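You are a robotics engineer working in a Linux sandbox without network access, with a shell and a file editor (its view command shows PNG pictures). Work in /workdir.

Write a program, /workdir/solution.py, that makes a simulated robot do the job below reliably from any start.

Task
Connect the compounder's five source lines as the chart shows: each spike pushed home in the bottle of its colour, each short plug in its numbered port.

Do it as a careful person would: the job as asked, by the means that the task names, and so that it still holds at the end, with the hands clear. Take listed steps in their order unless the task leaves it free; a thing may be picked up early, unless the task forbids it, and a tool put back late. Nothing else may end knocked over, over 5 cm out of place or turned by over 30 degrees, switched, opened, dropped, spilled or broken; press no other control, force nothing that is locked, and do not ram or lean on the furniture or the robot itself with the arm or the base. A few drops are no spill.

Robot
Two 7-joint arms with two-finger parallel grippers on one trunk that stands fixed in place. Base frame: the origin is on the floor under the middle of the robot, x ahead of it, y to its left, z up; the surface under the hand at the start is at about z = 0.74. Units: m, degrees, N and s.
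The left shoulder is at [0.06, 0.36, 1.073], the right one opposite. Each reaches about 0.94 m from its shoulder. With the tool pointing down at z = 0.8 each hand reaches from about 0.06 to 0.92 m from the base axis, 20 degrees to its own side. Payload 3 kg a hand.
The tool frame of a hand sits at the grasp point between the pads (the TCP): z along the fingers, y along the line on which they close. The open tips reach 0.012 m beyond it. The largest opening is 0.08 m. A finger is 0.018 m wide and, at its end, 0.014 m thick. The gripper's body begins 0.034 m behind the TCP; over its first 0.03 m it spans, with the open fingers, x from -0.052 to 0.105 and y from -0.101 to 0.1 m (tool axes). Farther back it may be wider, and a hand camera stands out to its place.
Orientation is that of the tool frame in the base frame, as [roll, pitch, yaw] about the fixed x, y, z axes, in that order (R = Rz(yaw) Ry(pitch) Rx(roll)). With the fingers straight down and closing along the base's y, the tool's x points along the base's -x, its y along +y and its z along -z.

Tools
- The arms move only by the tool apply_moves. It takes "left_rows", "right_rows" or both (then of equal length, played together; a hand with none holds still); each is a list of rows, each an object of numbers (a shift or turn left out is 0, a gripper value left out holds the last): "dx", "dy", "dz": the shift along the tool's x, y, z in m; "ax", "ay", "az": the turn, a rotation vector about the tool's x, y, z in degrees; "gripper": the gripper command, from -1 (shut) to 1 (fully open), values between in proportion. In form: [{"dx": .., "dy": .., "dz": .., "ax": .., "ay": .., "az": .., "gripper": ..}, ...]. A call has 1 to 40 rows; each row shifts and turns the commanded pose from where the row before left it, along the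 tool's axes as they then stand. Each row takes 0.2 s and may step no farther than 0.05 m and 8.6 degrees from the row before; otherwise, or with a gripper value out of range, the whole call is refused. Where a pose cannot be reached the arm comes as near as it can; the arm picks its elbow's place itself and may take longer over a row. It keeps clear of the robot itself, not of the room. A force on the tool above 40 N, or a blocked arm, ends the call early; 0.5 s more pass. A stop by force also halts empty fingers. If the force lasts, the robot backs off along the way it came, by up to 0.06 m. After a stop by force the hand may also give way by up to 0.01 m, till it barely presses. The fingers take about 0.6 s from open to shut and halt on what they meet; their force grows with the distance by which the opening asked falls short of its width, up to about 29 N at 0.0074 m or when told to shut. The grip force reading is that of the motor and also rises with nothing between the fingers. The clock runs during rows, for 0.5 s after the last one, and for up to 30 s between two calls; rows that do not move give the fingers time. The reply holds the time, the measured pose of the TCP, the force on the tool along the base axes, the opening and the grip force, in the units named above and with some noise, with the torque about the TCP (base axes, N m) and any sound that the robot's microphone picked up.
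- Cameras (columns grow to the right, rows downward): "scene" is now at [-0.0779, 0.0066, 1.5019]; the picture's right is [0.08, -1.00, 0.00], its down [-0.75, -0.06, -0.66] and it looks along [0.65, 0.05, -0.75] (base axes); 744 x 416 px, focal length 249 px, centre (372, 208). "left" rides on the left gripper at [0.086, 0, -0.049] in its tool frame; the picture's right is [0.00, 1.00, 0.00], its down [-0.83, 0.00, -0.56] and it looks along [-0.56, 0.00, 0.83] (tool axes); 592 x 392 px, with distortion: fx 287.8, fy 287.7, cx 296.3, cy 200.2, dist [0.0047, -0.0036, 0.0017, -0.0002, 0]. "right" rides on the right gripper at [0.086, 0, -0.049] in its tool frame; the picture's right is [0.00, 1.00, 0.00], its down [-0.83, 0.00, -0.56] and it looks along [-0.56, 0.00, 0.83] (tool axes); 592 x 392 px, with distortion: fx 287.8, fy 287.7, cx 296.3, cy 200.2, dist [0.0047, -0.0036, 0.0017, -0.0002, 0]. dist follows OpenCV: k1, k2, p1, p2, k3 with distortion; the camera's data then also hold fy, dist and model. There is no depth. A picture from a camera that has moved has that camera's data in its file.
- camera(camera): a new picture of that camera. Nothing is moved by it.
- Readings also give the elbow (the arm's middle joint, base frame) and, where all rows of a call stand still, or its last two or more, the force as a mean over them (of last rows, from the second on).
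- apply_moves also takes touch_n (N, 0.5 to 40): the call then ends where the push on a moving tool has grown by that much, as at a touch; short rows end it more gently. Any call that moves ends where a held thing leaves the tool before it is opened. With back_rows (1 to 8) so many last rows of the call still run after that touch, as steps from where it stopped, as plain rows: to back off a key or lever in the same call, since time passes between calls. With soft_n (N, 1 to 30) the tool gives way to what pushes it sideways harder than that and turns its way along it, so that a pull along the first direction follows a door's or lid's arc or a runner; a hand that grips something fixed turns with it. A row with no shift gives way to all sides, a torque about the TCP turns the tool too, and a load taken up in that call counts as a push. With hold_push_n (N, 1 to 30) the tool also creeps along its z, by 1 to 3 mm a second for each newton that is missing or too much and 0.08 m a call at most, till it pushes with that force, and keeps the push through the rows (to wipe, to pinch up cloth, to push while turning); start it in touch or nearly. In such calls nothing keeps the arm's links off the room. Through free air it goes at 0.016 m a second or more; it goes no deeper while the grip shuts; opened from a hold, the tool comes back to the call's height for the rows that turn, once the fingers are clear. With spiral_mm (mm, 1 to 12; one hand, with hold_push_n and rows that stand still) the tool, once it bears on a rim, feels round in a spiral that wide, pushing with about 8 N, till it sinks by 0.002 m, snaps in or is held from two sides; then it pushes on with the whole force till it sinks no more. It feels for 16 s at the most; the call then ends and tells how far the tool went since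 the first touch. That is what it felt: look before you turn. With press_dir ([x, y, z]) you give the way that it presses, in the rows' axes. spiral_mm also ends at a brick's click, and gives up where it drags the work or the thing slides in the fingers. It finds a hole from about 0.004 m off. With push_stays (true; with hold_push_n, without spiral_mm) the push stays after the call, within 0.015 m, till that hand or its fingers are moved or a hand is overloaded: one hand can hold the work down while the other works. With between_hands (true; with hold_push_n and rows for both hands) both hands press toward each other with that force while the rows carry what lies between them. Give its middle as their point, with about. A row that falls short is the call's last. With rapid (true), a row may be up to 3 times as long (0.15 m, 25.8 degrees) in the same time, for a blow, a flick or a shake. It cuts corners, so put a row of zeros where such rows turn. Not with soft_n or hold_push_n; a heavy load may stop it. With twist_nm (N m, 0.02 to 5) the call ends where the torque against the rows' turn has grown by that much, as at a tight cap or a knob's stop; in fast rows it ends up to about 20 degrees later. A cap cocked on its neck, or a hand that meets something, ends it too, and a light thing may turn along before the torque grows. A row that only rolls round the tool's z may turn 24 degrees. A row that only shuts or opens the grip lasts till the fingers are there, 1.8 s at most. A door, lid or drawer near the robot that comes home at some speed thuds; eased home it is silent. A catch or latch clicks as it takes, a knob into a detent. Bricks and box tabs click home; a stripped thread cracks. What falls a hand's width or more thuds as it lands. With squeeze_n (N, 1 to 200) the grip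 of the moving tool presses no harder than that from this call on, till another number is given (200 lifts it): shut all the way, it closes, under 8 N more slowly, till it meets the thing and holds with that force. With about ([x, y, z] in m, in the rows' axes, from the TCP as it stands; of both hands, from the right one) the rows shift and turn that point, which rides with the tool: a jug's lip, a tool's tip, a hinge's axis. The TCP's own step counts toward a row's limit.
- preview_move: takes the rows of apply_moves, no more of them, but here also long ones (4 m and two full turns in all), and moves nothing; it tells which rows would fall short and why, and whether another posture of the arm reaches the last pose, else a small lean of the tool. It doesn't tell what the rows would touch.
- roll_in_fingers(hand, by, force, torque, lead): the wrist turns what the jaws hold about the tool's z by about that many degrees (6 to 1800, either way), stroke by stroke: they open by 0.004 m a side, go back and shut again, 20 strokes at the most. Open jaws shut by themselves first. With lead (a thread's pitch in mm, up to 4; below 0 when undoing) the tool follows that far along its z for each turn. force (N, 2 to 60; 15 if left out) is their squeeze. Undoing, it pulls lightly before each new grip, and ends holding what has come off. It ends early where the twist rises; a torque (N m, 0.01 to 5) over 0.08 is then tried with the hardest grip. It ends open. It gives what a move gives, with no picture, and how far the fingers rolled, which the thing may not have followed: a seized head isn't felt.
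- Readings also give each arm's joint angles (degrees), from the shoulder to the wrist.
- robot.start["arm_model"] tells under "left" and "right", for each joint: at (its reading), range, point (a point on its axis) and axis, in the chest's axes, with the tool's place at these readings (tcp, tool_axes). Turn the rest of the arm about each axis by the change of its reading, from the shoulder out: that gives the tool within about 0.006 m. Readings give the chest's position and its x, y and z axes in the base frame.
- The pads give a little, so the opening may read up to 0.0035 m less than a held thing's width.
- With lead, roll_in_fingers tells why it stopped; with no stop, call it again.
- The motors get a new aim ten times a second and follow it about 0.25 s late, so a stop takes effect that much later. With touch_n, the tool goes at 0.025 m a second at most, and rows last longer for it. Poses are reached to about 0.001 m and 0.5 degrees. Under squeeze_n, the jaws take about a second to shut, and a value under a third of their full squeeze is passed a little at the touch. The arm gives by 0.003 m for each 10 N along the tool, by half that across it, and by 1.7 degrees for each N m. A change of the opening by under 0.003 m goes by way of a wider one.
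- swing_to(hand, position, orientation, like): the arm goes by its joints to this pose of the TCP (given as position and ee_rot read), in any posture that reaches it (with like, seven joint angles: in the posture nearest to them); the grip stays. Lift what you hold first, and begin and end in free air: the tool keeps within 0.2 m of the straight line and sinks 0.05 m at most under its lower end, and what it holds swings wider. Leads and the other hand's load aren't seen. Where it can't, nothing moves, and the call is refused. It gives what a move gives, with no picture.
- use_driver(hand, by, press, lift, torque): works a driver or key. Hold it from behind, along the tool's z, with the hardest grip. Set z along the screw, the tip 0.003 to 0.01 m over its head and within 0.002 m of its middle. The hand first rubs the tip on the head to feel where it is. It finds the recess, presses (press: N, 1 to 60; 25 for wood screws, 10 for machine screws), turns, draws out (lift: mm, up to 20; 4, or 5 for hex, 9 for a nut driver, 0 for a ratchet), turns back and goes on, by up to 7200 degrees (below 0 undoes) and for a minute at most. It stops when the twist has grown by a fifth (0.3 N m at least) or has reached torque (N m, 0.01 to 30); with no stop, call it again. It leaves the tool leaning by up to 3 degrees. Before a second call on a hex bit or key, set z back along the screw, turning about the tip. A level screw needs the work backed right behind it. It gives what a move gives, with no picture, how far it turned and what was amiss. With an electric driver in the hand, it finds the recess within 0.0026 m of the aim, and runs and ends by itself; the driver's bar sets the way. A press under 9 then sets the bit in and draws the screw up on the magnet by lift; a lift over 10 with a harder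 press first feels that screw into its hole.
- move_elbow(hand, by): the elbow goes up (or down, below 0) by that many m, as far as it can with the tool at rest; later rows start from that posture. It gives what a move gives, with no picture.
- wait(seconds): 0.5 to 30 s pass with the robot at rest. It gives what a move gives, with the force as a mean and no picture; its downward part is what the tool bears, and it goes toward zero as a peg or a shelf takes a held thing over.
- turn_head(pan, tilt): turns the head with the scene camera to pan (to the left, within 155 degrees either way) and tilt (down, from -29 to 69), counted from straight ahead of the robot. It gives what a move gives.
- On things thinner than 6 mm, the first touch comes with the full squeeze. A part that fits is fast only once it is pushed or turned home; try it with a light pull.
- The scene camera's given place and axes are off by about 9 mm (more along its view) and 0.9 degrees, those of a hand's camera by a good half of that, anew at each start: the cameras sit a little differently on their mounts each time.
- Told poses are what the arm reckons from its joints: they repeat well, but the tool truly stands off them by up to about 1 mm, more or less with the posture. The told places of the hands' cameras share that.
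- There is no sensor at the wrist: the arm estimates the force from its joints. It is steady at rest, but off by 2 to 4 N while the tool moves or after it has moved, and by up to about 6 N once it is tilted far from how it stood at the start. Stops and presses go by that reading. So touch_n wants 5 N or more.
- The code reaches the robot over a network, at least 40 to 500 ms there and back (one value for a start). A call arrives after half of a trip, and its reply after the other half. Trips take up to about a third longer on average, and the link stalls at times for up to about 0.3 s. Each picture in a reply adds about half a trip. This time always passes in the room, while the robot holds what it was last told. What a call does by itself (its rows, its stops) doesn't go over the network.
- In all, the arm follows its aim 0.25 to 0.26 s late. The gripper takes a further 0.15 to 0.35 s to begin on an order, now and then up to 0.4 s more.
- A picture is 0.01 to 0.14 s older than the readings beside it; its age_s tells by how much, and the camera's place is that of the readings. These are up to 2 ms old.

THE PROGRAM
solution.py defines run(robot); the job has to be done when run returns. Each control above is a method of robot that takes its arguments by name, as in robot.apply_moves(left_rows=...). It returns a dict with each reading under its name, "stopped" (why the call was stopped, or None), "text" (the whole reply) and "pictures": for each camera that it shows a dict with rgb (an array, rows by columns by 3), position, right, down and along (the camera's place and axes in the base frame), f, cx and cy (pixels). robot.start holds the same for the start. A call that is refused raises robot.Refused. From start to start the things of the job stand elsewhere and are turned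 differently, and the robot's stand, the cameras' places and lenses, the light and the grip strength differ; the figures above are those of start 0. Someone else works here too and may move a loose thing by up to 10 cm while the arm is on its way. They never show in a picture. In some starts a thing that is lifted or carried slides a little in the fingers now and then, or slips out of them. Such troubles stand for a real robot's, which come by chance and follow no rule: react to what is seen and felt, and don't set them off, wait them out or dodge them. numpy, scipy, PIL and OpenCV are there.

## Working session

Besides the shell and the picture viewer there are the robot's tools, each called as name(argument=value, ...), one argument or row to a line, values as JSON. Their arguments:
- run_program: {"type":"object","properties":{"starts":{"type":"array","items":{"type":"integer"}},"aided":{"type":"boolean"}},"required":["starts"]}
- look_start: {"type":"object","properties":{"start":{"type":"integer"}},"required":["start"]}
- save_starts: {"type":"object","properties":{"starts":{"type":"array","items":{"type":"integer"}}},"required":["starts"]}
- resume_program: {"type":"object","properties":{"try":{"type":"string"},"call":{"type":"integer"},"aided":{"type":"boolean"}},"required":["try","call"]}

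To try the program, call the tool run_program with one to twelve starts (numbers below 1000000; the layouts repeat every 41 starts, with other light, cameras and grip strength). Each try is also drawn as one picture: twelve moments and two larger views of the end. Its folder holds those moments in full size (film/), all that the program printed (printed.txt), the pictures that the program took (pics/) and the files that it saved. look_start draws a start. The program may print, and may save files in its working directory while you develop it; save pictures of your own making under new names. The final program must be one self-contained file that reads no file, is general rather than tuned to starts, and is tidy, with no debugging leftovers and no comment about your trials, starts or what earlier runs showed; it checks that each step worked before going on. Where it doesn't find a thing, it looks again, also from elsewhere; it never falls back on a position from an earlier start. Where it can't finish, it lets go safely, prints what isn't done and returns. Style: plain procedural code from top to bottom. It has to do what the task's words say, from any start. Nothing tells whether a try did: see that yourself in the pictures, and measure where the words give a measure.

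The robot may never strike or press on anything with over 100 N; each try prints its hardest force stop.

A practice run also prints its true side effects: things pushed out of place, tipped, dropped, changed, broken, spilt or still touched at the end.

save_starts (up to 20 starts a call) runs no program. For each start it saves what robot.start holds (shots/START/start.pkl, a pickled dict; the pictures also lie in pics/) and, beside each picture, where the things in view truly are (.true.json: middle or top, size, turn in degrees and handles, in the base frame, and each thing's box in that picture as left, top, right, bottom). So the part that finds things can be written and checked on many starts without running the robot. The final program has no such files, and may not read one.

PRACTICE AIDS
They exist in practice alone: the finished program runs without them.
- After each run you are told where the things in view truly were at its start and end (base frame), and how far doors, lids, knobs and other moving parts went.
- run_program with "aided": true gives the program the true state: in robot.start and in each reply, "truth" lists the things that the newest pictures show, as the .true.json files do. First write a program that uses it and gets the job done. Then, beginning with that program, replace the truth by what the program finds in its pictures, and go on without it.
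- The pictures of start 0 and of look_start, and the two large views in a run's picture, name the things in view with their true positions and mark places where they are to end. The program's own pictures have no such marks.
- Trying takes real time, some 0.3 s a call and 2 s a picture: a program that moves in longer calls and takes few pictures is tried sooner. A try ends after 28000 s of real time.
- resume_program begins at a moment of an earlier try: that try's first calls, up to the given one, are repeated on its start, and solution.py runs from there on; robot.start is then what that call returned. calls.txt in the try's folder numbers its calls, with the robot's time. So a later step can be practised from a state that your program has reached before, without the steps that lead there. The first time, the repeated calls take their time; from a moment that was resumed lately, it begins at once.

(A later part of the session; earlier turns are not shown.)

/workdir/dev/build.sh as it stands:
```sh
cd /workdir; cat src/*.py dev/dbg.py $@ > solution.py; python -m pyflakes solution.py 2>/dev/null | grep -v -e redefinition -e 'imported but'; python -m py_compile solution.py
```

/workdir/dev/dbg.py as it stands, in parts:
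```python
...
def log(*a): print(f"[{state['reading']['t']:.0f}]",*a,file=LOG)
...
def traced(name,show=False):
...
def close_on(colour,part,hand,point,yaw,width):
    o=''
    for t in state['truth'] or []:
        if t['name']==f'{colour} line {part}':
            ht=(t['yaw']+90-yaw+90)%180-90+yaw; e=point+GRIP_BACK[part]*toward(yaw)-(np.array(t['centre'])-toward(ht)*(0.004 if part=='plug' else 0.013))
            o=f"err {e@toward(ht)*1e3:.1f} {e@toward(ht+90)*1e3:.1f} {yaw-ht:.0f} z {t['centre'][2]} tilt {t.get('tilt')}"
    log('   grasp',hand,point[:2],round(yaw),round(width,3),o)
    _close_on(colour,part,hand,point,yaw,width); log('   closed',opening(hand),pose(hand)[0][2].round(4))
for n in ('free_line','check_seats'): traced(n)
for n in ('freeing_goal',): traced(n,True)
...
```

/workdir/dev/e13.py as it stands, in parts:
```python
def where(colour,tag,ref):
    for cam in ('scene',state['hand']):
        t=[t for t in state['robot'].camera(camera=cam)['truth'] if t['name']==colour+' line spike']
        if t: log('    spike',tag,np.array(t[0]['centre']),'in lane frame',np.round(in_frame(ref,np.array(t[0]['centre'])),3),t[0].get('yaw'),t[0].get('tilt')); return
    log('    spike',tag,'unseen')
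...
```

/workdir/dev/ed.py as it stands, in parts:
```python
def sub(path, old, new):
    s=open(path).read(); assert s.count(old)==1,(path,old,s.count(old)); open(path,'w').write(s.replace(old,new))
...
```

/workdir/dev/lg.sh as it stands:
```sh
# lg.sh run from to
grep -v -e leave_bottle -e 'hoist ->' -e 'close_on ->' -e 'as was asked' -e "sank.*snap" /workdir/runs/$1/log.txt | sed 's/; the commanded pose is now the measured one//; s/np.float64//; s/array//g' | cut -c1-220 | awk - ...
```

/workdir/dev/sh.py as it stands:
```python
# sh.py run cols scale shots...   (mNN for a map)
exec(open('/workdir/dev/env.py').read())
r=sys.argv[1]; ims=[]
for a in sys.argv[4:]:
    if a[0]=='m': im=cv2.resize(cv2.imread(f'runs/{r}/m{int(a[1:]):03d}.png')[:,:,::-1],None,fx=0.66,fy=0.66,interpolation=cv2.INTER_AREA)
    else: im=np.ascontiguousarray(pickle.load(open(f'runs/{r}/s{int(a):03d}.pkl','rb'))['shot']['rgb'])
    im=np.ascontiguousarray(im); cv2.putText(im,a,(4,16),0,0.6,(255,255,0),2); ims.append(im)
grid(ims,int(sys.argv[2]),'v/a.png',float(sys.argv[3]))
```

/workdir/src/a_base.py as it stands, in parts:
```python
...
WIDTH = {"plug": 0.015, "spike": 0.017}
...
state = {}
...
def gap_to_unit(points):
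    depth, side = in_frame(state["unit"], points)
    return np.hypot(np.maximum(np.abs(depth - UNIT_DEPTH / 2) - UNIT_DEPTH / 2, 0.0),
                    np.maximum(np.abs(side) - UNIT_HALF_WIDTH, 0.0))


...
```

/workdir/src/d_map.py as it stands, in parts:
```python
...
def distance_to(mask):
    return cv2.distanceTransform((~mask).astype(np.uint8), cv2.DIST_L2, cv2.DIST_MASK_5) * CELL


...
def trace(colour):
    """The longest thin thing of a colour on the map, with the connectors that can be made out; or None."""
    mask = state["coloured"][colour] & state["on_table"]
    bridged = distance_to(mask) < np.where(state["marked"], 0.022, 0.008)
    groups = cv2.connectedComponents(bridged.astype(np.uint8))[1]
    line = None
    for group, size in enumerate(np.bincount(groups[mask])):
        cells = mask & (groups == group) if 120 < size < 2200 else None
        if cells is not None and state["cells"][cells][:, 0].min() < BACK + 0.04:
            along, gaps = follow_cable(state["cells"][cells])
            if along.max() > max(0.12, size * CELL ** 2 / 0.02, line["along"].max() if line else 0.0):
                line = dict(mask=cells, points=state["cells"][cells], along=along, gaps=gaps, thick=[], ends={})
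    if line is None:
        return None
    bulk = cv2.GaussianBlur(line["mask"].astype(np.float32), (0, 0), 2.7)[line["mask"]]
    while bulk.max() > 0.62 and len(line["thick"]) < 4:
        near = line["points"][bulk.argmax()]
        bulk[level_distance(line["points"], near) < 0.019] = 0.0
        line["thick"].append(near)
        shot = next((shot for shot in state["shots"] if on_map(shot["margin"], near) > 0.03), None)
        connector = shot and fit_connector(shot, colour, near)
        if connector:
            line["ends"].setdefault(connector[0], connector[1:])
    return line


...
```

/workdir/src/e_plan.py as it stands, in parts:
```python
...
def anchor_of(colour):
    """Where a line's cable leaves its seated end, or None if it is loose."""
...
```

View /workdir/v/a.png

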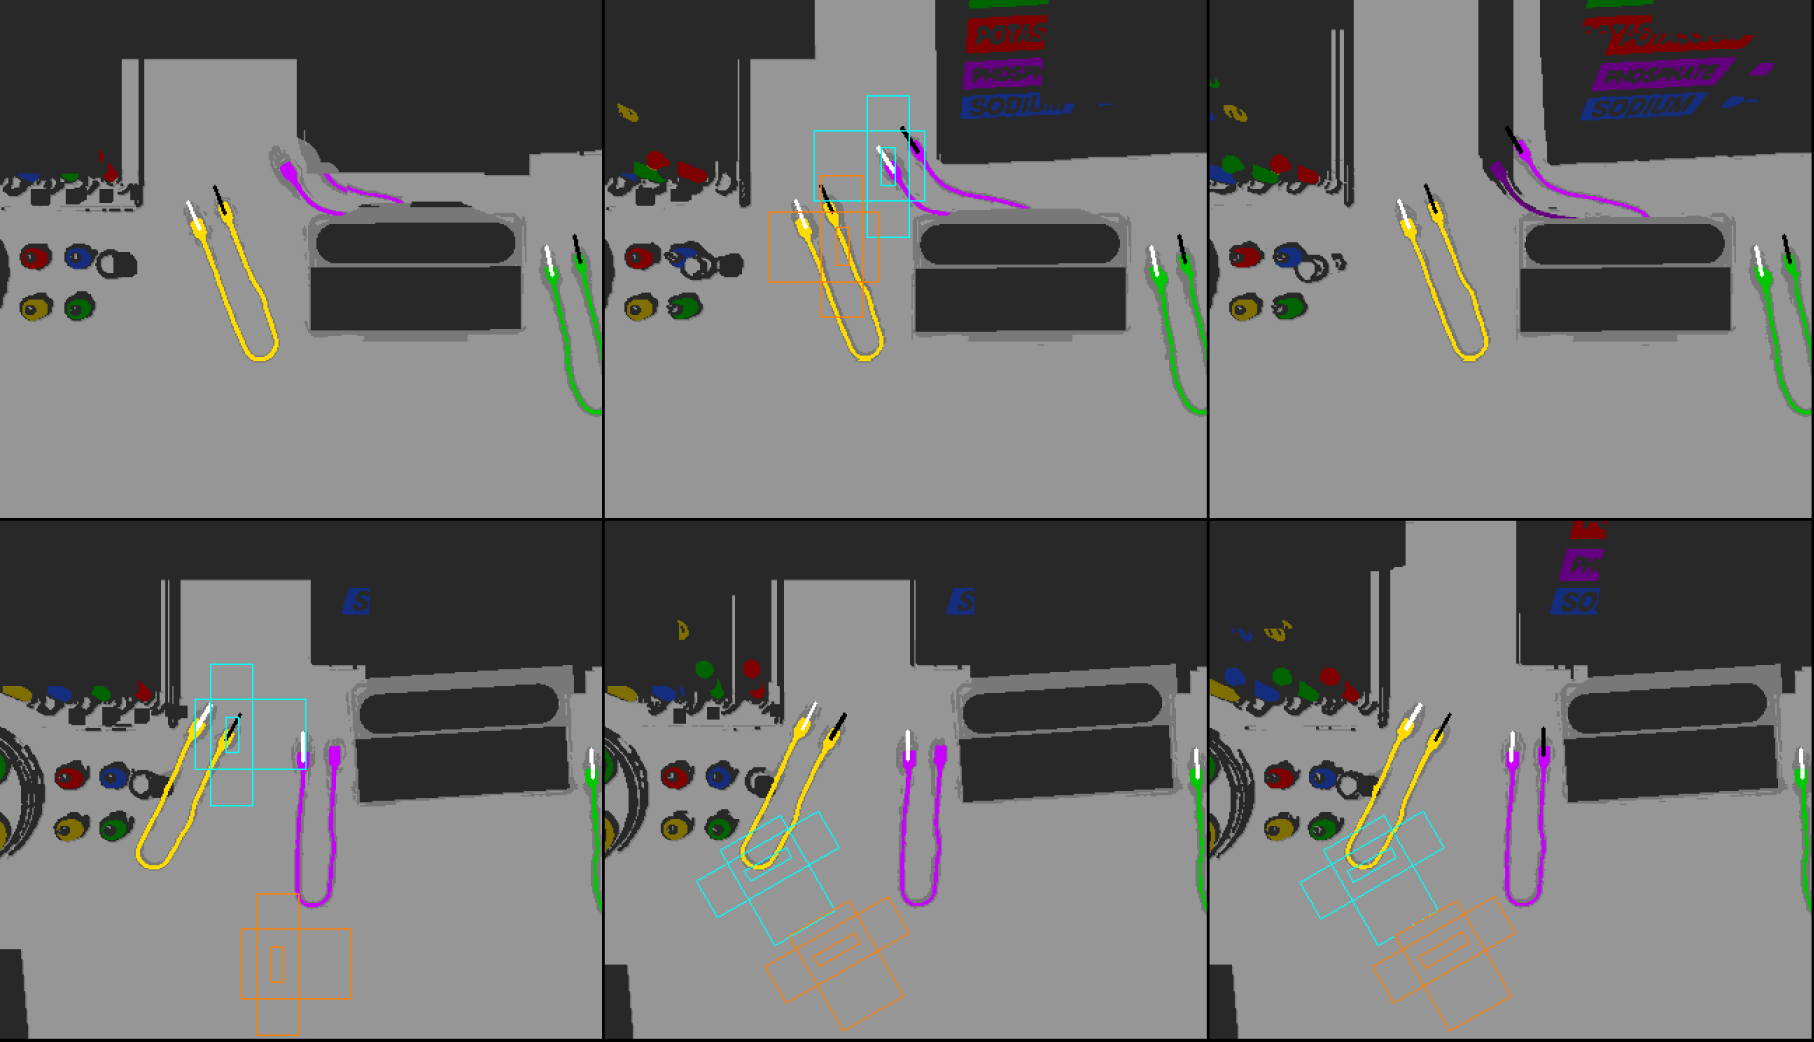

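```bash
cd /workdir && cat > /tmp/e.py <<'E'
exec(open('/workdir/dev/ed.py').read())
sub('src/d_map.py','''    bridged = distance_to(mask) < np.where(state["marked"], 0.022, 0.008)
''','''    hidden = (gap_to_unit(state["cells"]) < 0.012) & (anchor_of(colour) is None)
    bridged = distance_to(mask) < np.select([hidden, state["marked"]], [0.07, 0.022], 0.008)
''')
sub('dev/dbg.py',"if t['name']==f'{colour} line {part}':","if part in WIDTH and t['name']==f'{colour} line {part}':")
sub('dev/dbg.py',"for n in ('free_line','check_seats'): traced(n)","for n in ('free_line','check_seats','survey_round'): traced(n)")
open('dev/dbg.py','a').write('''_pivot_in_hand=pivot_in_hand
def pivot_in_hand(shot,colour,depth):
    r=_pivot_in_hand(shot,colour,depth); log('   pivot',r,[t.get('tilt') for t in state['truth'] or [] if t['name']==f'{colour} line spike']); return r
''')
E
python /tmp/e.py && python dev/t19.py | grep -v -e '^035_start11' && python dev/t4.py && cat > dev/e22.py <<'E'
def open_ends():
    return [(c,'plug') for c in ('yellow','purple') if (c,'plug') not in state['seated']]
E
sh dev/build.sh dev/e22.py
```

```text
035_start15 (7, 8, 14, 15) {'red': False, 'yellow': False, 'green': False, 'blue': False, 'purple': True} None None
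035_start15 (7, 8, 14, 15, 16) {'red': False, 'yellow': False, 'green': False, 'blue': False, 'purple': True} None ('left', array([0.801, 0.234, 0.743]), np.float64(270.0), np.float64(0.05397953117607822))
[0.6869 0.2993 0.784 ] [0.0176]
035_start15 (7, 8, 14, 15, 16, 20) {'red': False, 'yellow': False, 'green': False, 'blue': False, 'purple': True} None ('left', array([0.7982, 0.2327, 0.743 ]), np.float64(255.0), np.float64(0.045713263860097955))
[0.7039 0.3081 0.784 ] [0.0128]
[0.4056 0.2425 0.784 ] [0.012]
[0.4259 0.3073 0.784 ] [0.0108]
[0.4257 0.3042 0.784 ] [0.0112]
0  | b3 r ok | y5 l ok | g1 pinch w0.022 h0.29 r ok | r4 r ok | p2 pinch w0.022 h0.26 r ok 1.2s
1  | y3 l ok | r2 r ok | b5 r ok | p1 pinch w0.022 h0.27 l ok | g4 pinch w0.035 h0.32 r ok 1.2s
2  | b3 pinch w0.023 h0.28 r ok | g1 pinch w0.022 h0.27 l ok | r4 pinch w0.022 h0.26 r ok | y5 pinch w0.022 h0.26 r ok | p2 pinch w0.022 h0.26 l ok 2.2s
4  | g1 pinch w0.022 h0.27 r ok | y4 pinch w0.022 h0.27 r ok | b5 r ok | p2 pinch w0.022 h0.27 r ok | r3 pinch w0.022 h0.26 r ok 2.0s
5  | b2 r ok | y3 l ok | g4 pinch w0.022 h0.27 l ok | r5 r ok | p1 pinch w0.022 h0.27 l ok 1.4s
6  | b4 pinch w0.022 h0.27 l ok | g1 pinch w0.022 h0.26 l ok | y5 pinch w0.022 h0.27 l ok | r3 r ok | p2 pinch w0.022 h0.27 l ok 2.0s
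9  | b2 pinch w0.022 h0.29 l ok | g4 pinch w0.022 h0.27 r ok | p1 pinch w0.025 h0.27 l ok | y5 pinch w0.022 h0.26 r ok | r3 pinch w0.022 h0.26 r ok 2.5s
10  | b1 r ok | y4 pinch w0.023 h0.27 r ok | r5 r ok | g2 r ok | p3 pinch w0.022 h0.26 r ok 1.3s
16  | b3 r ok | y2 l ok | r1 pinch w0.022 h0.27 l ok | p4 pinch w0.022 h0.27 r ok | g5 pinch w0.033 h0.45 r ok 1.5s
17  | g3 pinch w0.022 h0.45 r ok | y4 pinch w0.022 h0.27 l ok | b5 pinch w0.022 h0.31 r ok | r2 r ok | p1 pinch w0.026 h0.37 l ok 1.8s
18  | b5 r ok | y3 l ok | r1 pinch w0.022 h0.30 l ok | g2 r ok | p4 pinch w0.024 h0.27 r ok 1.5s
19  | g1 pinch w0.022 h0.27 r ok | y2 pinch w0.025 h0.30 l ok | b5 r ok | r3 r ok | p4 pinch w0.022 h0.26 l ok 1.5s
```

run_program(
  starts=[11,15,52,56],
  aided=true,
)

```text
start 11: the program ran to its end; ended at 1007 s after 439 calls; force stops 1, the hardest at 40 N; side effects: none; picture: runs/036_start11/film.png
truly, at the start (base frame, m): red source line middle [0.622, -0.382, 0.744]; red line spike middle [0.73, -0.303, 0.747], turned -64.0 degrees; red line plug middle [0.744, -0.345, 0.747], turned -62.0 degrees; yellow source line middle [0.628, 0.389, 0.743]; yellow line spike middle [0.755, 0.35, 0.747], turned -120.0 degrees; yellow line plug middle [0.731, 0.313, 0.746], turned -120.0 degrees; blue source line middle [0.736, -0.389, 0.743]; blue line spike middle [0.859, -0.347, 0.747], turned -81.0 degrees; blue line plug middle [0.865, -0.391, 0.746], turned -81.0 degrees; green source line middle [0.56, -0.236, 0.743]; green line spike middle [0.688, -0.206, 0.747], turned -87.0 degrees; green line plug middle [0.688, -0.25, 0.746], turned -87.0 degrees; purple source line middle [0.582, 0.188, 0.743]; purple line spike middle [0.712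, 0.206, 0.747], turned -92.0 degrees; purple line plug middle [0.708, 0.162, 0.746], turned -92.0 degrees; potassium bottle middle [0.764, 0.098, 0.814], turned -86.0 degrees
truly, at the end (base frame, m): red source line middle [0.622, -0.382, 0.744]; red line spike middle [0.73, -0.303, 0.747], turned -64.0 degrees; red line plug middle [0.744, -0.345, 0.747], turned -62.0 degrees; yellow source line middle [0.457, 0.099, 0.75]; yellow line spike middle [0.367, 0.252, 0.747], turned 178.0 degrees; yellow line plug middle [0.631, 0.089, 0.771], turned 93.0 degrees; blue source line middle [0.736, -0.389, 0.743]; blue line spike middle [0.859, -0.347, 0.747], turned -81.0 degrees; blue line plug middle [0.865, -0.391, 0.746], turned -81.0 degrees; green source line middle [0.56, -0.238, 0.743]; green line spike middle [0.689, -0.206, 0.747], turned -86.0 degrees; green line plug middle [0.688, -0.25, 0.746], turned -87.0 degrees; purple source line middle [0.456, -0.012, 0.748]; purple line spike middle [0.242, 0.002, 0.747], turned -88.0 degrees; purple line plug middle [0.643, -0.082, 0.771], turned 94.0 degrees; pump rotor middle [0.455, -0.742, 0.759], turned -70.0 degrees
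Setback: the yellow cable cannot be pinched where it lies.

start 15: the program ran to its end; ended at 329 s after 167 calls; force stops 0; side effects: none; picture: runs/036_start15/film.png
truly, at the start (base frame, m): red source line middle [0.544, -0.341, 0.743]; red line spike middle [0.637, -0.248, 0.747], turned -55.0 degrees; red line plug middle [0.66, -0.285, 0.746], turned -55.0 degrees; yellow source line middle [0.615, 0.291, 0.743]; yellow line spike middle [0.728, 0.359, 0.747], turned -69.0 degrees; yellow line plug middle [0.741, 0.317, 0.746], turned -69.0 degrees; blue source line middle [0.498, -0.444, 0.743]; blue line spike middle [0.591, -0.351, 0.747], turned -55.0 degrees; blue line plug middle [0.614, -0.389, 0.746], turned -55.0 degrees; green source line middle [0.54, -0.196, 0.743]; green line spike middle [0.661, -0.145, 0.747], turned -77.0 degrees; green line plug middle [0.668, -0.189, 0.746], turned -77.0 degrees; purple source line middle [0.746, 0.123, 0.764]; purple line spike middle [0.807, 0.234, 0.747], turned -59.0 degrees; purple line plug middle [0.828, 0.195, 0.746], turned -59.0 degrees; potassium bottle middle [0.691, 0.159, 0.814], turned -90.0 degrees
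truly, at the end (base frame, m): red source line middle [0.544, -0.341, 0.743]; red line spike middle [0.637, -0.248, 0.747], turned -55.0 degrees; red line plug middle [0.66, -0.285, 0.746], turned -55.0 degrees; yellow source line middle [0.418, 0.249, 0.747]; yellow line spike middle [0.452, 0.436, 0.747], turned -22.0 degrees; yellow line plug middle [0.558, 0.158, 0.772], turned -90.0 degrees; blue source line middle [0.498, -0.444, 0.743]; blue line spike middle [0.591, -0.351, 0.747], turned -55.0 degrees; blue line plug middle [0.614, -0.389, 0.746], turned -55.0 degrees; green source line middle [0.54, -0.196, 0.743]; green line spike middle [0.661, -0.145, 0.747], turned -77.0 degrees; green line plug middle [0.668, -0.189, 0.746], turned -77.0 degrees; purple source line middle [0.426, 0.086, 0.749]; purple line spike middle [0.454, 0.287, 0.751], turned -29.0 degrees; purple line plug middle [0.559, -0.013, 0.771], turned -90.0 degrees; pump drive middle [0.415, -0.84, 0.811], turned -90.0 degrees

start 52: the program ran to its end; ended at 385 s after 184 calls; force stops 0; side effects: none; picture: runs/036_start52/film.png
truly, at the start (base frame, m): red source line middle [0.622, -0.382, 0.744]; red line spike middle [0.73, -0.303, 0.747], turned -64.0 degrees; red line plug middle [0.744, -0.345, 0.747], turned -62.0 degrees; yellow source line middle [0.628, 0.389, 0.743]; yellow line spike middle [0.755, 0.35, 0.747], turned -120.0 degrees; yellow line plug middle [0.731, 0.313, 0.746], turned -120.0 degrees; blue source line middle [0.736, -0.389, 0.743]; blue line spike middle [0.859, -0.347, 0.747], turned -81.0 degrees; blue line plug middle [0.865, -0.391, 0.746], turned -81.0 degrees; green source line middle [0.56, -0.236, 0.743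]; green line spike middle [0.688, -0.206, 0.747], turned -87.0 degrees; green line plug middle [0.688, -0.25, 0.746], turned -87.0 degrees; purple source line middle [0.582, 0.188, 0.743]; purple line spike middle [0.712, 0.206, 0.747], turned -92.0 degrees; purple line plug middle [0.708, 0.162, 0.746], turned -92.0 degrees; potassium bottle middle [0.764, 0.098, 0.814], turned -86.0 degrees
truly, at the end (base frame, m): red source line middle [0.622, -0.382, 0.744]; red line spike middle [0.73, -0.303, 0.747], turned -64.0 degrees; red line plug middle [0.744, -0.345, 0.747], turned -62.0 degrees; yellow source line middle [0.452, 0.105, 0.759]; yellow line spike middle [0.359, 0.231, 0.749], turned 180.0 degrees; yellow line plug middle [0.631, 0.089, 0.772], turned -86.0 degrees; blue source line middle [0.736, -0.389, 0.743]; blue line spike middle [0.859, -0.347, 0.747], turned -81.0 degrees; blue line plug middle [0.865, -0.391, 0.746], turned -81.0 degrees; green source line middle [0.56, -0.236, 0.743]; green line spike middle [0.688, -0.206, 0.747], turned -87.0 degrees; green line plug middle [0.688, -0.25, 0.746], turned -87.0 degrees; purple source line middle [0.474, 0.025, 0.75]; purple line spike middle [0.284, 0.138, 0.747], turned -124.0 degrees; purple line plug middle [0.643, -0.082, 0.771], turned 94.0 degrees; pump rotor middle [0.455, -0.742, 0.759], turned -70.0 degrees

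start 56: the program ran to its end; ended at 473 s after 231 calls; force stops 0; side effects: none; picture: runs/036_start56/film.png
truly, at the start (base frame, m): red source line middle [0.544, -0.341, 0.743]; red line spike middle [0.636, -0.248, 0.747], turned -55.0 degrees; red line plug middle [0.66, -0.285, 0.746], turned -55.0 degrees; yellow source line middle [0.615, 0.291, 0.743]; yellow line spike middle [0.728, 0.359, 0.747], turned -69.0 degrees; yellow line plug middle [0.741, 0.317, 0.746], turned -69.0 degrees; blue source line middle [0.498, -0.445, 0.743]; blue line spike middle [0.591, -0.352, 0.747], turned -55.0 degrees; blue line plug middle [0.614, -0.389, 0.746], turned -55.0 degrees; green source line middle [0.539, -0.196, 0.743]; green line spike middle [0.661, -0.146, 0.747], turned -77.0 degrees; green line plug middle [0.668, -0.189, 0.746], turned -77.0 degrees; purple source line middle [0.746, 0.122, 0.764]; purple line spike middle [0.807, 0.234, 0.747], turned -59.0 degrees; purple line plug middle [0.828, 0.195, 0.746], turned -59.0 degrees; potassium bottle middle [0.691, 0.159, 0.814], turned -90.0 degrees
truly, at the end (base frame, m): red source line middle [0.544, -0.341, 0.743]; red line spike middle [0.636, -0.248, 0.747], turned -55.0 degrees; red line plug middle [0.66, -0.285, 0.746], turned -55.0 degrees; yellow source line middle [0.401, 0.167, 0.746]; yellow line spike middle [0.424, 0.319, 0.747], turned -27.0 degrees; yellow line plug middle [0.558, 0.158, 0.771], turned -91.0 degrees; blue source line middle [0.498, -0.445, 0.743]; blue line spike middle [0.591, -0.352, 0.747], turned -55.0 degrees; blue line plug middle [0.614, -0.389, 0.746], turned -55.0 degrees; green source line middle [0.539, -0.196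, 0.743]; green line spike middle [0.661, -0.146, 0.747], turned -77.0 degrees; purple source line middle [0.408, -0.119, 0.765]; purple line spike middle [0.369, -0.28, 0.749], turned 38.0 degrees; purple line plug middle [0.559, -0.013, 0.771], turned -90.0 degrees; pump drive middle [0.415, -0.84, 0.811], turned -90.0 degrees; pump rotor middle [0.455, -0.692, 0.759], turned -70.0 degrees
Setback: the fingers did not close on the purple cable.
Setback: the fingers did not close on the purple cable.
Setback: the fingers did not close on the purple cable.
```

```bash
cd /workdir; sh dev/lg.sh 036_start11 | grep -v -e housing -e check_seats | cut -c1-170 | head -130
```

```text
[5]    elbow left [-13.  -3. -31. 117.  -2.  66. -14.] 1
(1) (2) (3) (4) (5) (6) (7) (8) (9) (10) (11) (12) (13) (14) (15) [63] work_on purple plug
[63] shift_line purple plug
(16) [77]    grasp left [0.4914 0.1885] 285 0.022 
[87]    closed 0.003 0.7531
[87]    cable_route -> (([0.4106, 0.1766, 1.0642]), ([0.6212, 0.2532, 0.77  ]), (290.0))
(17) [104] work_on purple plug
(18) [112]    grasp left [0.4538 0.1401] -158 0.023 err -0.8 -1.3 0 z 0.747 tilt 91
[119]    closed 0.0138 0.7542
[119]    route [0.3108 0.0839 1.22  ] 304.0 spike at [0.2996 0.1004]
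(19) [136]    depth 6.5 [([-7.3, -0.1,  7.7])] 0.0138
[144]    pushed purple plug [ 0.001  -0.0006 -0.0004] ['heard: snap'] 5
[154]    elbow left [-92.  -4.  46. 118.   4.  66. -18.] 1
(20) (21) [171]    landed [0.   0.05] 33 graspable
[171] work_on yellow plug
[171] free_line yellow
[171] survey_round yellow
(22) (23) [182]    elbow left [-42.  -1.  37. 137.   0.  43.  25.] 2
(24) [187]    grasp left [0.551 0.403] 30 0.069 
[202]    closed 0.0072 0.7533
[202]    freeing_goal -> [0.469 0.231 0.784]
[221] work_on yellow plug
[221] shift_line yellow plug
(27) (28) [228]    grasp left [0.5381 0.2599] 15 0.022 
[237]    closed 0.0057 0.7533
[237]    cable_route -> (([0.565 , 0.2513, 1.2057]), ([0.3821, 0.5681, 0.77  ]), (300.0))
(29) (30) [262] work_on yellow plug
[262] shift_line yellow plug
(31) [268]    grasp left [0.3717 0.5951] 105 0.022 
[278]    closed 0.0033 0.7531
[278]    cable_route -> (([0.3783, 0.6098, 1.2348]), ([0.4468, 0.2211, 0.77  ]), (280.0))
(32) (33) [308] work_on yellow plug
[308] shift_line yellow plug
(34) [314]    grasp left [0.4461 0.2194] 285 0.022 
[323]    closed 0.0033 0.7535
[323]    cable_route -> (([0.4417, 0.2298, 1.2376]), ([ 0.3727, -0.1617,  0.77  ]), (260.0))
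(35) (36) [348] work_on yellow plug
[348] shift_line yellow plug
(37) [360]    grasp right [ 0.3769 -0.0941] 75 0.022 
[369]    closed 0.0033 0.7527
[369]    cable_route -> (([ 0.3783, -0.0902,  1.1681]), ([ 0.4352, -0.4132,  0.77  ]), (100.0))
(38) (39) [393] work_on yellow plug
[393] shift_line yellow plug
(40) [400]    grasp right [ 0.4392 -0.4206] 105 0.022 
[409]    closed 0.0036 0.753
[409]    cable_route -> (([ 0.4417, -0.4898,  1.1739]), ([ 0.3838, -0.161 ,  0.77  ]), (460.0))
(41) [429] work_on yellow plug
[429] shift_line yellow plug
(42) [436]    grasp right [ 0.3869 -0.1605] 90 0.022 
[444]    ! row 1 (right hand): the force on the tool passed its limit at 40 N (the readings are from  [] [ 0.3872 -0.1605  0.7521] [0.0, -0.8, 0.4]
[446]    closed 0.0033 0.7527
[446]    cable_route -> (([ 0.3783, -0.1698,  1.1718]), ([0.4359, 0.1569, 0.77  ]), (440.0))
(43) (44) [468] work_on yellow plug
[468] shift_line yellow plug
[478]    elbow left [ -3. -13.  32. 149.  11.  42.  95.] 2
(45) [483]    grasp left [0.4362 0.158 ] 75 0.022 
[493]    closed 0.0033 0.7534
[493]    cable_route -> (([0.4106, 0.1566, 1.1724]), ([0.7229, 0.2703, 0.77  ]), (200.0))
(46) [526]    elbow left [  41.   37. -101.  115.   38.   77.  -43.] 1
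(47) [534] work_on yellow plug
[534] shift_line yellow plug
(48) [540]    grasp left [0.7188 0.2667] 30 0.022 
[549]    closed 0.0033 0.7531
[549]    cable_route -> (([0.5877, 0.3064, 1.1955]), ([0.3153, 0.0779, 0.77  ]), (40.0))
(49) (50) [572] work_on yellow plug
[572] shift_line yellow plug
(51) [577]    grasp left [0.3272 0.0849] 30 0.022 
[587]    closed 0.003 0.7532
[587]    cable_route -> (([0.315 , 0.1287, 1.17  ]), ([ 0.48  , -0.1571,  0.77  ]), (120.0))
[618]    !  ['heard: thud'] [ 0.4183 -0.015   1.053 ] [2.6, 0.2, -0.9]
(52) [625]    elbow left [ 52. -49. -77. 114. -48.  84.  19.] 1
(53) [634] work_on yellow plug
[634] shift_line yellow plug
(54) (55) [650]    grasp right [ 0.3676 -0.1534] 0 0.025 
[660]    closed 0.0033 0.753
[660]    cable_route -> (([ 0.295 , -0.1287,  1.2407]), ([0.4953, 0.2183, 0.77  ]), (240.0))
(56) [698]    elbow right [  86.    4. -132.  117.    3.   66.  -18.] 1
(57) [706] work_on yellow plug
[706] shift_line yellow plug
[717]    elbow left [-24.  -7.  43. 143.   7.  43. 103.] 2
(58) [722]    grasp left [0.4938 0.2172] 75 0.024 
[732]    closed 0.0033 0.7534
[732]    cable_route -> (([0.4817, 0.3102, 1.2307]), ([0.4139, 0.6949, 0.77  ]), (460.0))
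(59) (60) [756] work_on yellow plug
[756] shift_line yellow plug
(61) [768]    elbow left [ -5.  -4. -35. 140.  -3.  43.   7.] 2
(62) (63) (64) [785]   FAIL in shift_line Setback the yellow cable cannot be pinched where it lies [0.5113 0.5516 0.8651] [-29.8  11.3   6.5 139.4  -2.2  29.4  68.6] 0.04
[785]   SETBACK in g ('yellow', 'plug')
[785] tidy_up
[793] survey_table
(66) (67) (68) (69) [814] work_on yellow plug
[814] shift_line yellow plug
(70) [825]    grasp left [0.3814 0.562 ] 30 0.041 
[835]    closed 0.0036 0.7534
[835]    cable_route -> (([0.545 , 0.2713, 1.2703]), ([0.3298, 0.644 , 0.77  ]), (300.0))
(71) [859] work_on yellow plug
[859] shift_line yellow plug
(72) [867]    grasp left [0.314 0.652] 120 0.022 
[877]    closed 0.0036 0.7534
[877]    cable_route -> (([0.3417, 0.6502, 1.1716]), ([0.2842, 0.9767, 0.77  ]), (460.0))
(73) (74) [900] work_on yellow plug
[900] shift_line yellow plug
(75) [907]    grasp left [0.3044 0.8103] 105 0.025 
[917]    closed 0.003 0.7531
[917]    cable_route -> (([0.3383, 0.7898, 1.249 ]), ([0.4093, 0.387 , 0.77  ]), (100.0))
(76) (77) [942] work_on yellow plug
(78) [950]    grasp left [0.3441 0.6644] 98 0.023 err 2.3 -0.4 2 z 0.747 tilt 90
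[957]    closed 0.0126 0.7548
[957]    route [0.3568 0.2998 1.22  ] 289.0 spike at [0.3502 0.3187]
(79) [976]    depth 6.5 [([-5. , -0.3,  6.9])] 0.0123
[986]    pushed yellow plug [-0.002  -0.0007 -0.0008] ['heard: snap'] 6
(80) (81) [995]    landed [-0.081  0.012] -20 graspable
```

```bash
cd /workdir && sh dev/lg.sh 036_start56 | grep -v -e housing -e check_seats | cut -c1-170 | head -70
```

```text
(1) (2) (3) (4) (5) (6) (7) (8) [37]    elbow left [  2.  -4. -46. 118.  -4.  66. -13.] 1
(9) (10) (11) (12) (13) (14) (15) [64] work_on yellow plug
(16) [78]    grasp left [0.7357 0.3126] 22 0.023 err 0.5 -2.2 0 z 0.746 tilt 90
[84]    closed 0.0135 0.7539
[84]    route [0.3693 0.3133 1.22  ] 225.0 spike at [0.3834 0.3276]
(17) [104]    depth 9.2 [([-7.5,  0.6, 10.2])] 0.0118
[114]    pushed yellow plug [ 0.0014  0.0012 -0.0002] ['heard: snap'] 7
[120]    elbow left [-117.   -8.   70.  117.    8.   66.  -22.] 1
(18) (19) [131]    landed [ 0.008 -0.04 ] 17 graspable
[131] work_on purple plug
[131] free_line purple
[131] survey_round purple
(20) (21) [142]    elbow left [-27.  26.  43. 108. -22.  54. -64.] 2
(22) [148]    grasp left [0.7989 0.2315] 270 0.057 
[157]    closed 0.034 0.7527
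[157]    freeing_goal -> [0.5828 0.3415 0.784 ]
[183] work_on purple plug
[183] free_line purple
(26) [188]    grasp left [0.5793 0.2883] 270 0.022 
[198]    closed 0.003 0.7536
[198]    freeing_goal -> [0.4806 0.4008 0.784 ]
[216] work_on purple plug
[216] shift_line purple plug
(29) [220]    grasp left [0.51  0.259] 300 0.022 
[230]   FAIL in shift_line Setback the fingers did not close on the purple cable [0.5101 0.2588 0.7537] [  7.6  26.4   3.6 141.7  -8.   12.2 -41.3] 0.0
[230]   SETBACK in g ('purple', 'plug')
[230] tidy_up
[235] survey_table
(31) (32) (33) (34) [256] work_on purple plug
[256] shift_line purple plug
(35) (36) (37) [274]    grasp left [0.4995 0.2657] 285 0.022 
[283]   FAIL in shift_line Setback the fingers did not close on the purple cable [0.4995 0.2662 0.7536] [  8.5  25.5   2.5 143.8  -5.2  11.  -58.8] 0.0
[283]   SETBACK in g ('purple', 'plug')
[283] tidy_up
[290] survey_table
(39) (40) (41) (42) [311] work_on purple plug
[311] shift_line purple plug
(43) [322]    grasp left [0.499 0.282] 270 0.022 
[332]   FAIL in shift_line Setback the fingers did not close on the purple cable [0.4991 0.2817 0.7535] [  7.4  25.2   1.8 144.9  -4.8   9.6 -76.2] 0.0
[332]   SETBACK in g ('purple', 'plug')
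[332] tidy_up
[338] survey_table
(45) (46) (47) (48) [361] work_on purple plug
[361] shift_line purple plug
[367]    elbow right [-11.  -3. -33. 117.  -2.  66. -14.] 1
(49) (50) [380]    grasp left [0.5155 0.2486] 315 0.022 
[389]    closed 0.003 0.7536
[389]    cable_route -> (([ 0.3617, -0.0502,  1.0687]), ([ 0.322 , -0.2754,  0.77  ]), (-10.0))
(51) (52) [414] work_on purple plug
(53) [425]    grasp right [ 0.3675 -0.0981] 60 0.023 err 0.5 -0.9 -0 z 0.747 tilt 90
[433]    closed 0.013 0.7536
[433]    route [ 0.3488 -0.2488  1.22  ] 450.0 spike at [ 0.3489 -0.2688]
(54) [448]    depth 5.8 [([-7.2, -0.4,  6.4])] 0.013
[458]    pushed purple plug [-0.0005  0.0003 -0.0007] ['heard: snap'] 7
(55) [463]    landed [0.003 0.013] 43 graspable
```

```bash
cd /workdir && python dev/sh.py 036_start11 4 0.78 24 26 28 29 m30 32 m33 35 m36 38 m39 41 m41 52 59 m60
```

```text
(no output)
```

View /workdir/v/a.png

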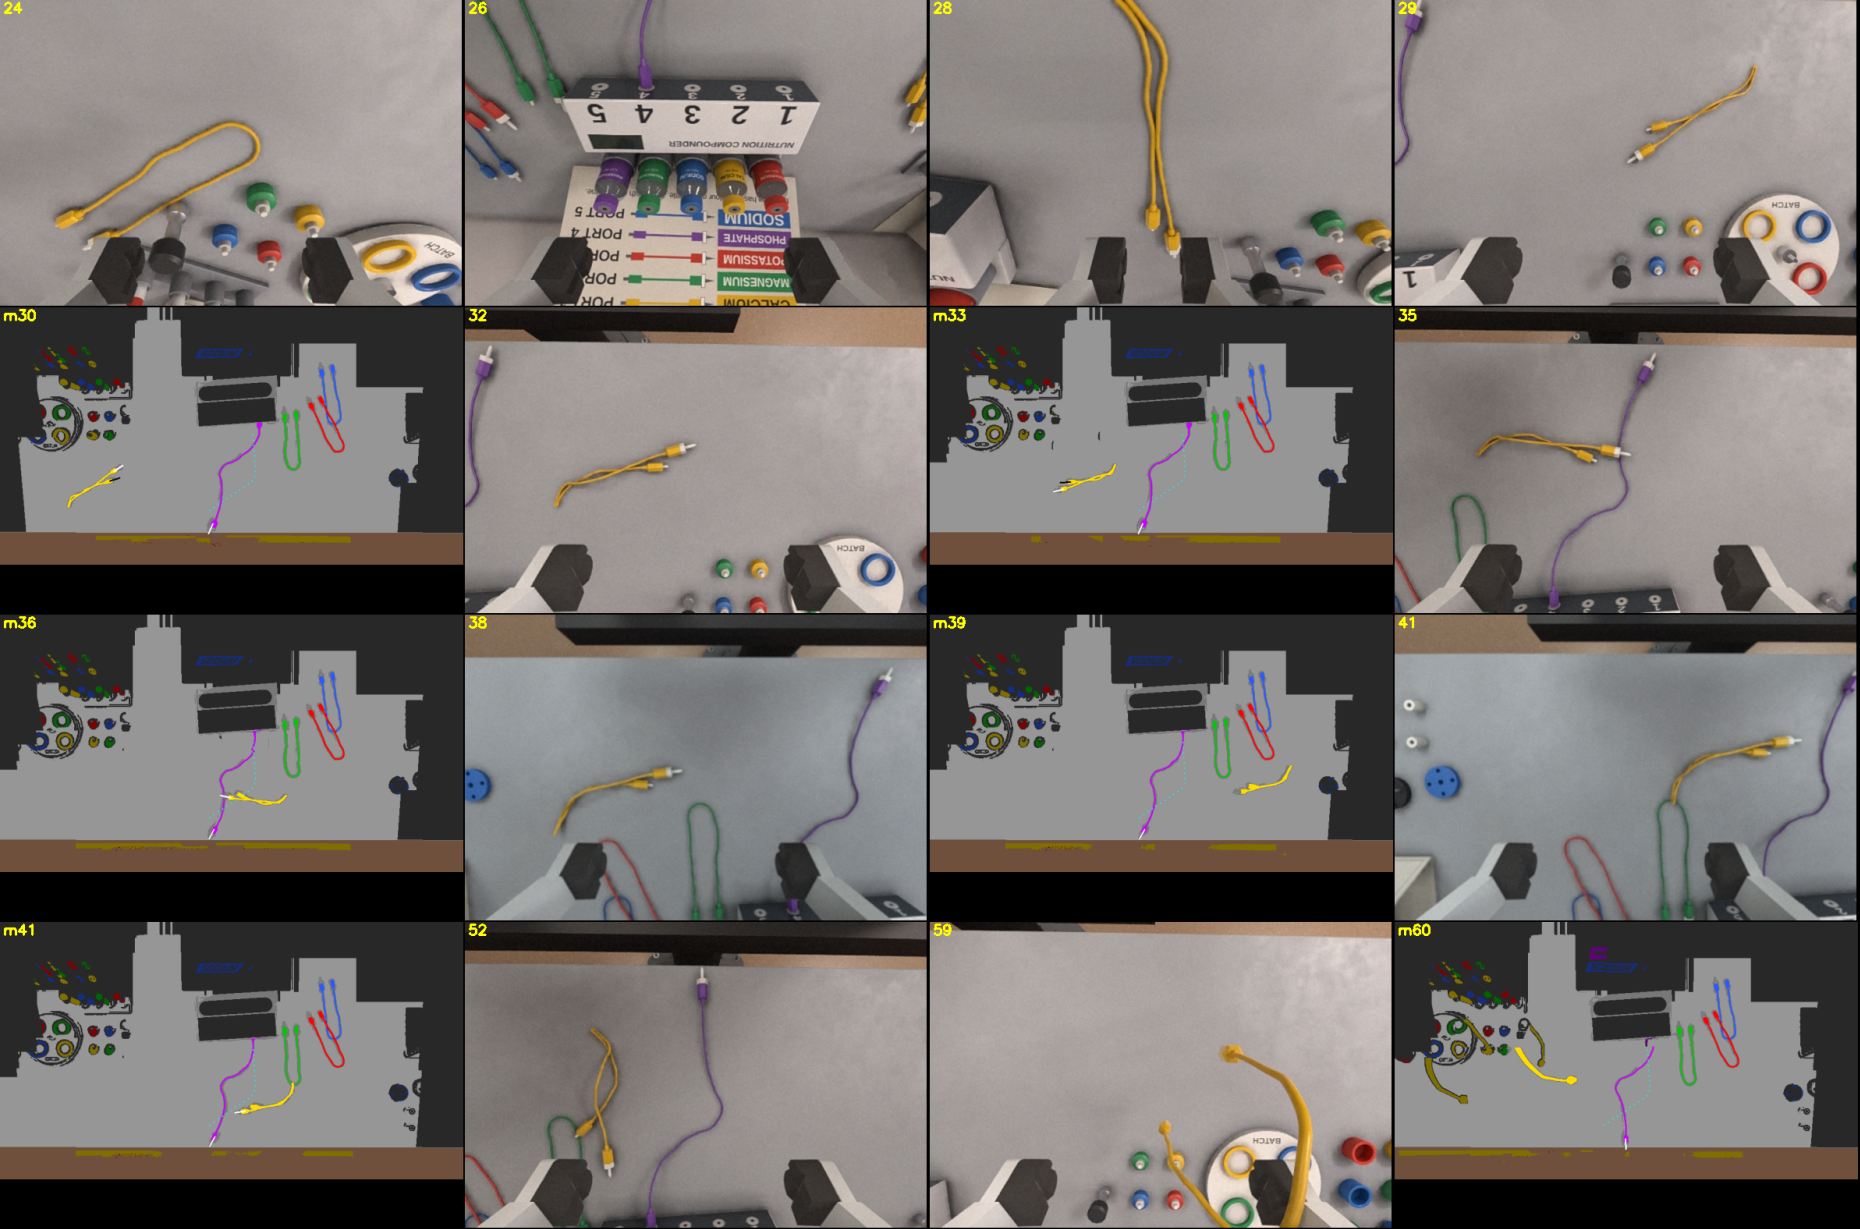

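```bash
cd /workdir && python dev/sh.py 036_start56 4 0.78 22 23 25 27 29 m29 30 32 37 m37 43 50; sh dev/lg.sh 036_start52 | grep -v -e housing -e check_seats | cut -c1-170 | tail -32;  sh dev/lg.sh 036_start15 | grep -v -e housing -e check_seats | cut -c1-170 | tail -28
```

```text
[137]    pushed purple plug [ 0.0031 -0.0004 -0.002 ] ['heard: snap'] 5
[145]    elbow left [-93.  -4.  47. 118.   4.  66. -17.] 1
(20) (21) [157]    landed [0.016 0.008] 21 graspable
[157] work_on yellow plug
[157] free_line yellow
[157] survey_round yellow
(22) (23) (24) [169]    grasp left [0.5525 0.4028] 30 0.068 
[179]    closed 0.0066 0.7534
[179]    freeing_goal -> [0.4216 0.3043 0.784 ]
[197] work_on yellow plug
[197] shift_line yellow plug
(27) (28) (29) [212]    grasp left [0.56   0.3218] 15 0.033 
[221]    closed 0.0033 0.7534
[221]    cable_route -> (([0.41  , 0.26  , 1.1876]), ([0.7576, 0.26  , 0.77  ]), (360.0))
(30) [240] work_on yellow plug
[240] shift_line yellow plug
(31) [246]    grasp left [0.7358 0.2596] 0 0.022 
[255]    closed 0.0051 0.7535
[255]    cable_route -> (([0.605 , 0.2513, 1.1682]), ([0.4409, 0.5356, 0.77  ]), (300.0))
(32) (33) [278] work_on yellow plug
[278] shift_line yellow plug
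(34) [286]    grasp left [0.4399 0.5478] 120 0.022 
[295]    closed 0.0052 0.7534
[295]    cable_route -> (([0.4617, 0.3502, 1.1783]), ([0.403 , 0.6833, 0.77  ]), (460.0))
(35) [315] work_on yellow plug
(36) [322]    grasp left [0.4041 0.6101] -92 0.023 err -1.2 1.7 0 z 0.747 tilt 89
[328]    closed 0.0136 0.7536
[328]    route [0.3582 0.2997 1.22  ] 289.0 spike at [0.3516 0.3186]
(37) [344]    depth 5.5 [([-8.4, -0.2,  7.1])] 0.0136
[355]    pushed yellow plug [ 0.0023 -0.0006 -0.0024] ['heard: snap'] 7
[363]    elbow left [-82.  -4.  36. 118.   2.  65. -17.] 1
(38) (39) [372]    landed [-0.099  0.028] -26 graspable
(20) (21) [127]    elbow left [-16.  22.  30. 109. -14.  52. -69.] 2
(22) [133]    grasp left [0.797  0.2314] 270 0.048 
[142]    closed 0.0345 0.7535
[142]    freeing_goal -> [0.6647 0.3037 0.784 ]
[162] work_on purple plug
[162] free_line purple
(25) [167]    grasp left [0.6574 0.2734] 270 0.022 
[175]    closed 0.003 0.7521
[175]    freeing_goal -> [0.5494 0.3306 0.784 ]
[192] work_on purple plug
[192] free_line purple
(28) [196]    grasp left [0.5867 0.2969] 285 0.023 
[206]    closed 0.0033 0.7534
[206]    freeing_goal -> [0.4783 0.4023 0.784 ]
[223] work_on purple plug
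[223] shift_line purple plug
(31) [227]    grasp left [0.5127 0.2683] 300 0.022 
[236]    closed 0.0027 0.7534
[236]    cable_route -> (([0.3617, 0.0498, 1.0692]), ([ 0.3219, -0.1759,  0.77  ]), (-10.0))
(32) (33) [259] work_on purple plug
[262]    elbow left [-22. -13.  71. 141.  17.  44.  97.] 2
(34) [268]    grasp left [0.3665 0.0046] 60 0.023 err 0.9 1.7 -0 z 0.747 tilt 90
[274]    closed 0.0135 0.7538
[274]    route [0.4822 0.2906 1.22  ] 256.0 spike at [0.4872 0.3099]
(35) [293]    depth 7.5 [([-6.2,  0.2,  6.1])] 0.0135
[301]    pushed purple plug [-0.0025 -0.0016  0.0008] ['heard: snap'] 5
(36) [310]    elbow left [  90.    4. -136.  117.    3.   66.  -17.] 1
(37) [320]    landed [-0.043  0.029] 2 graspable
```

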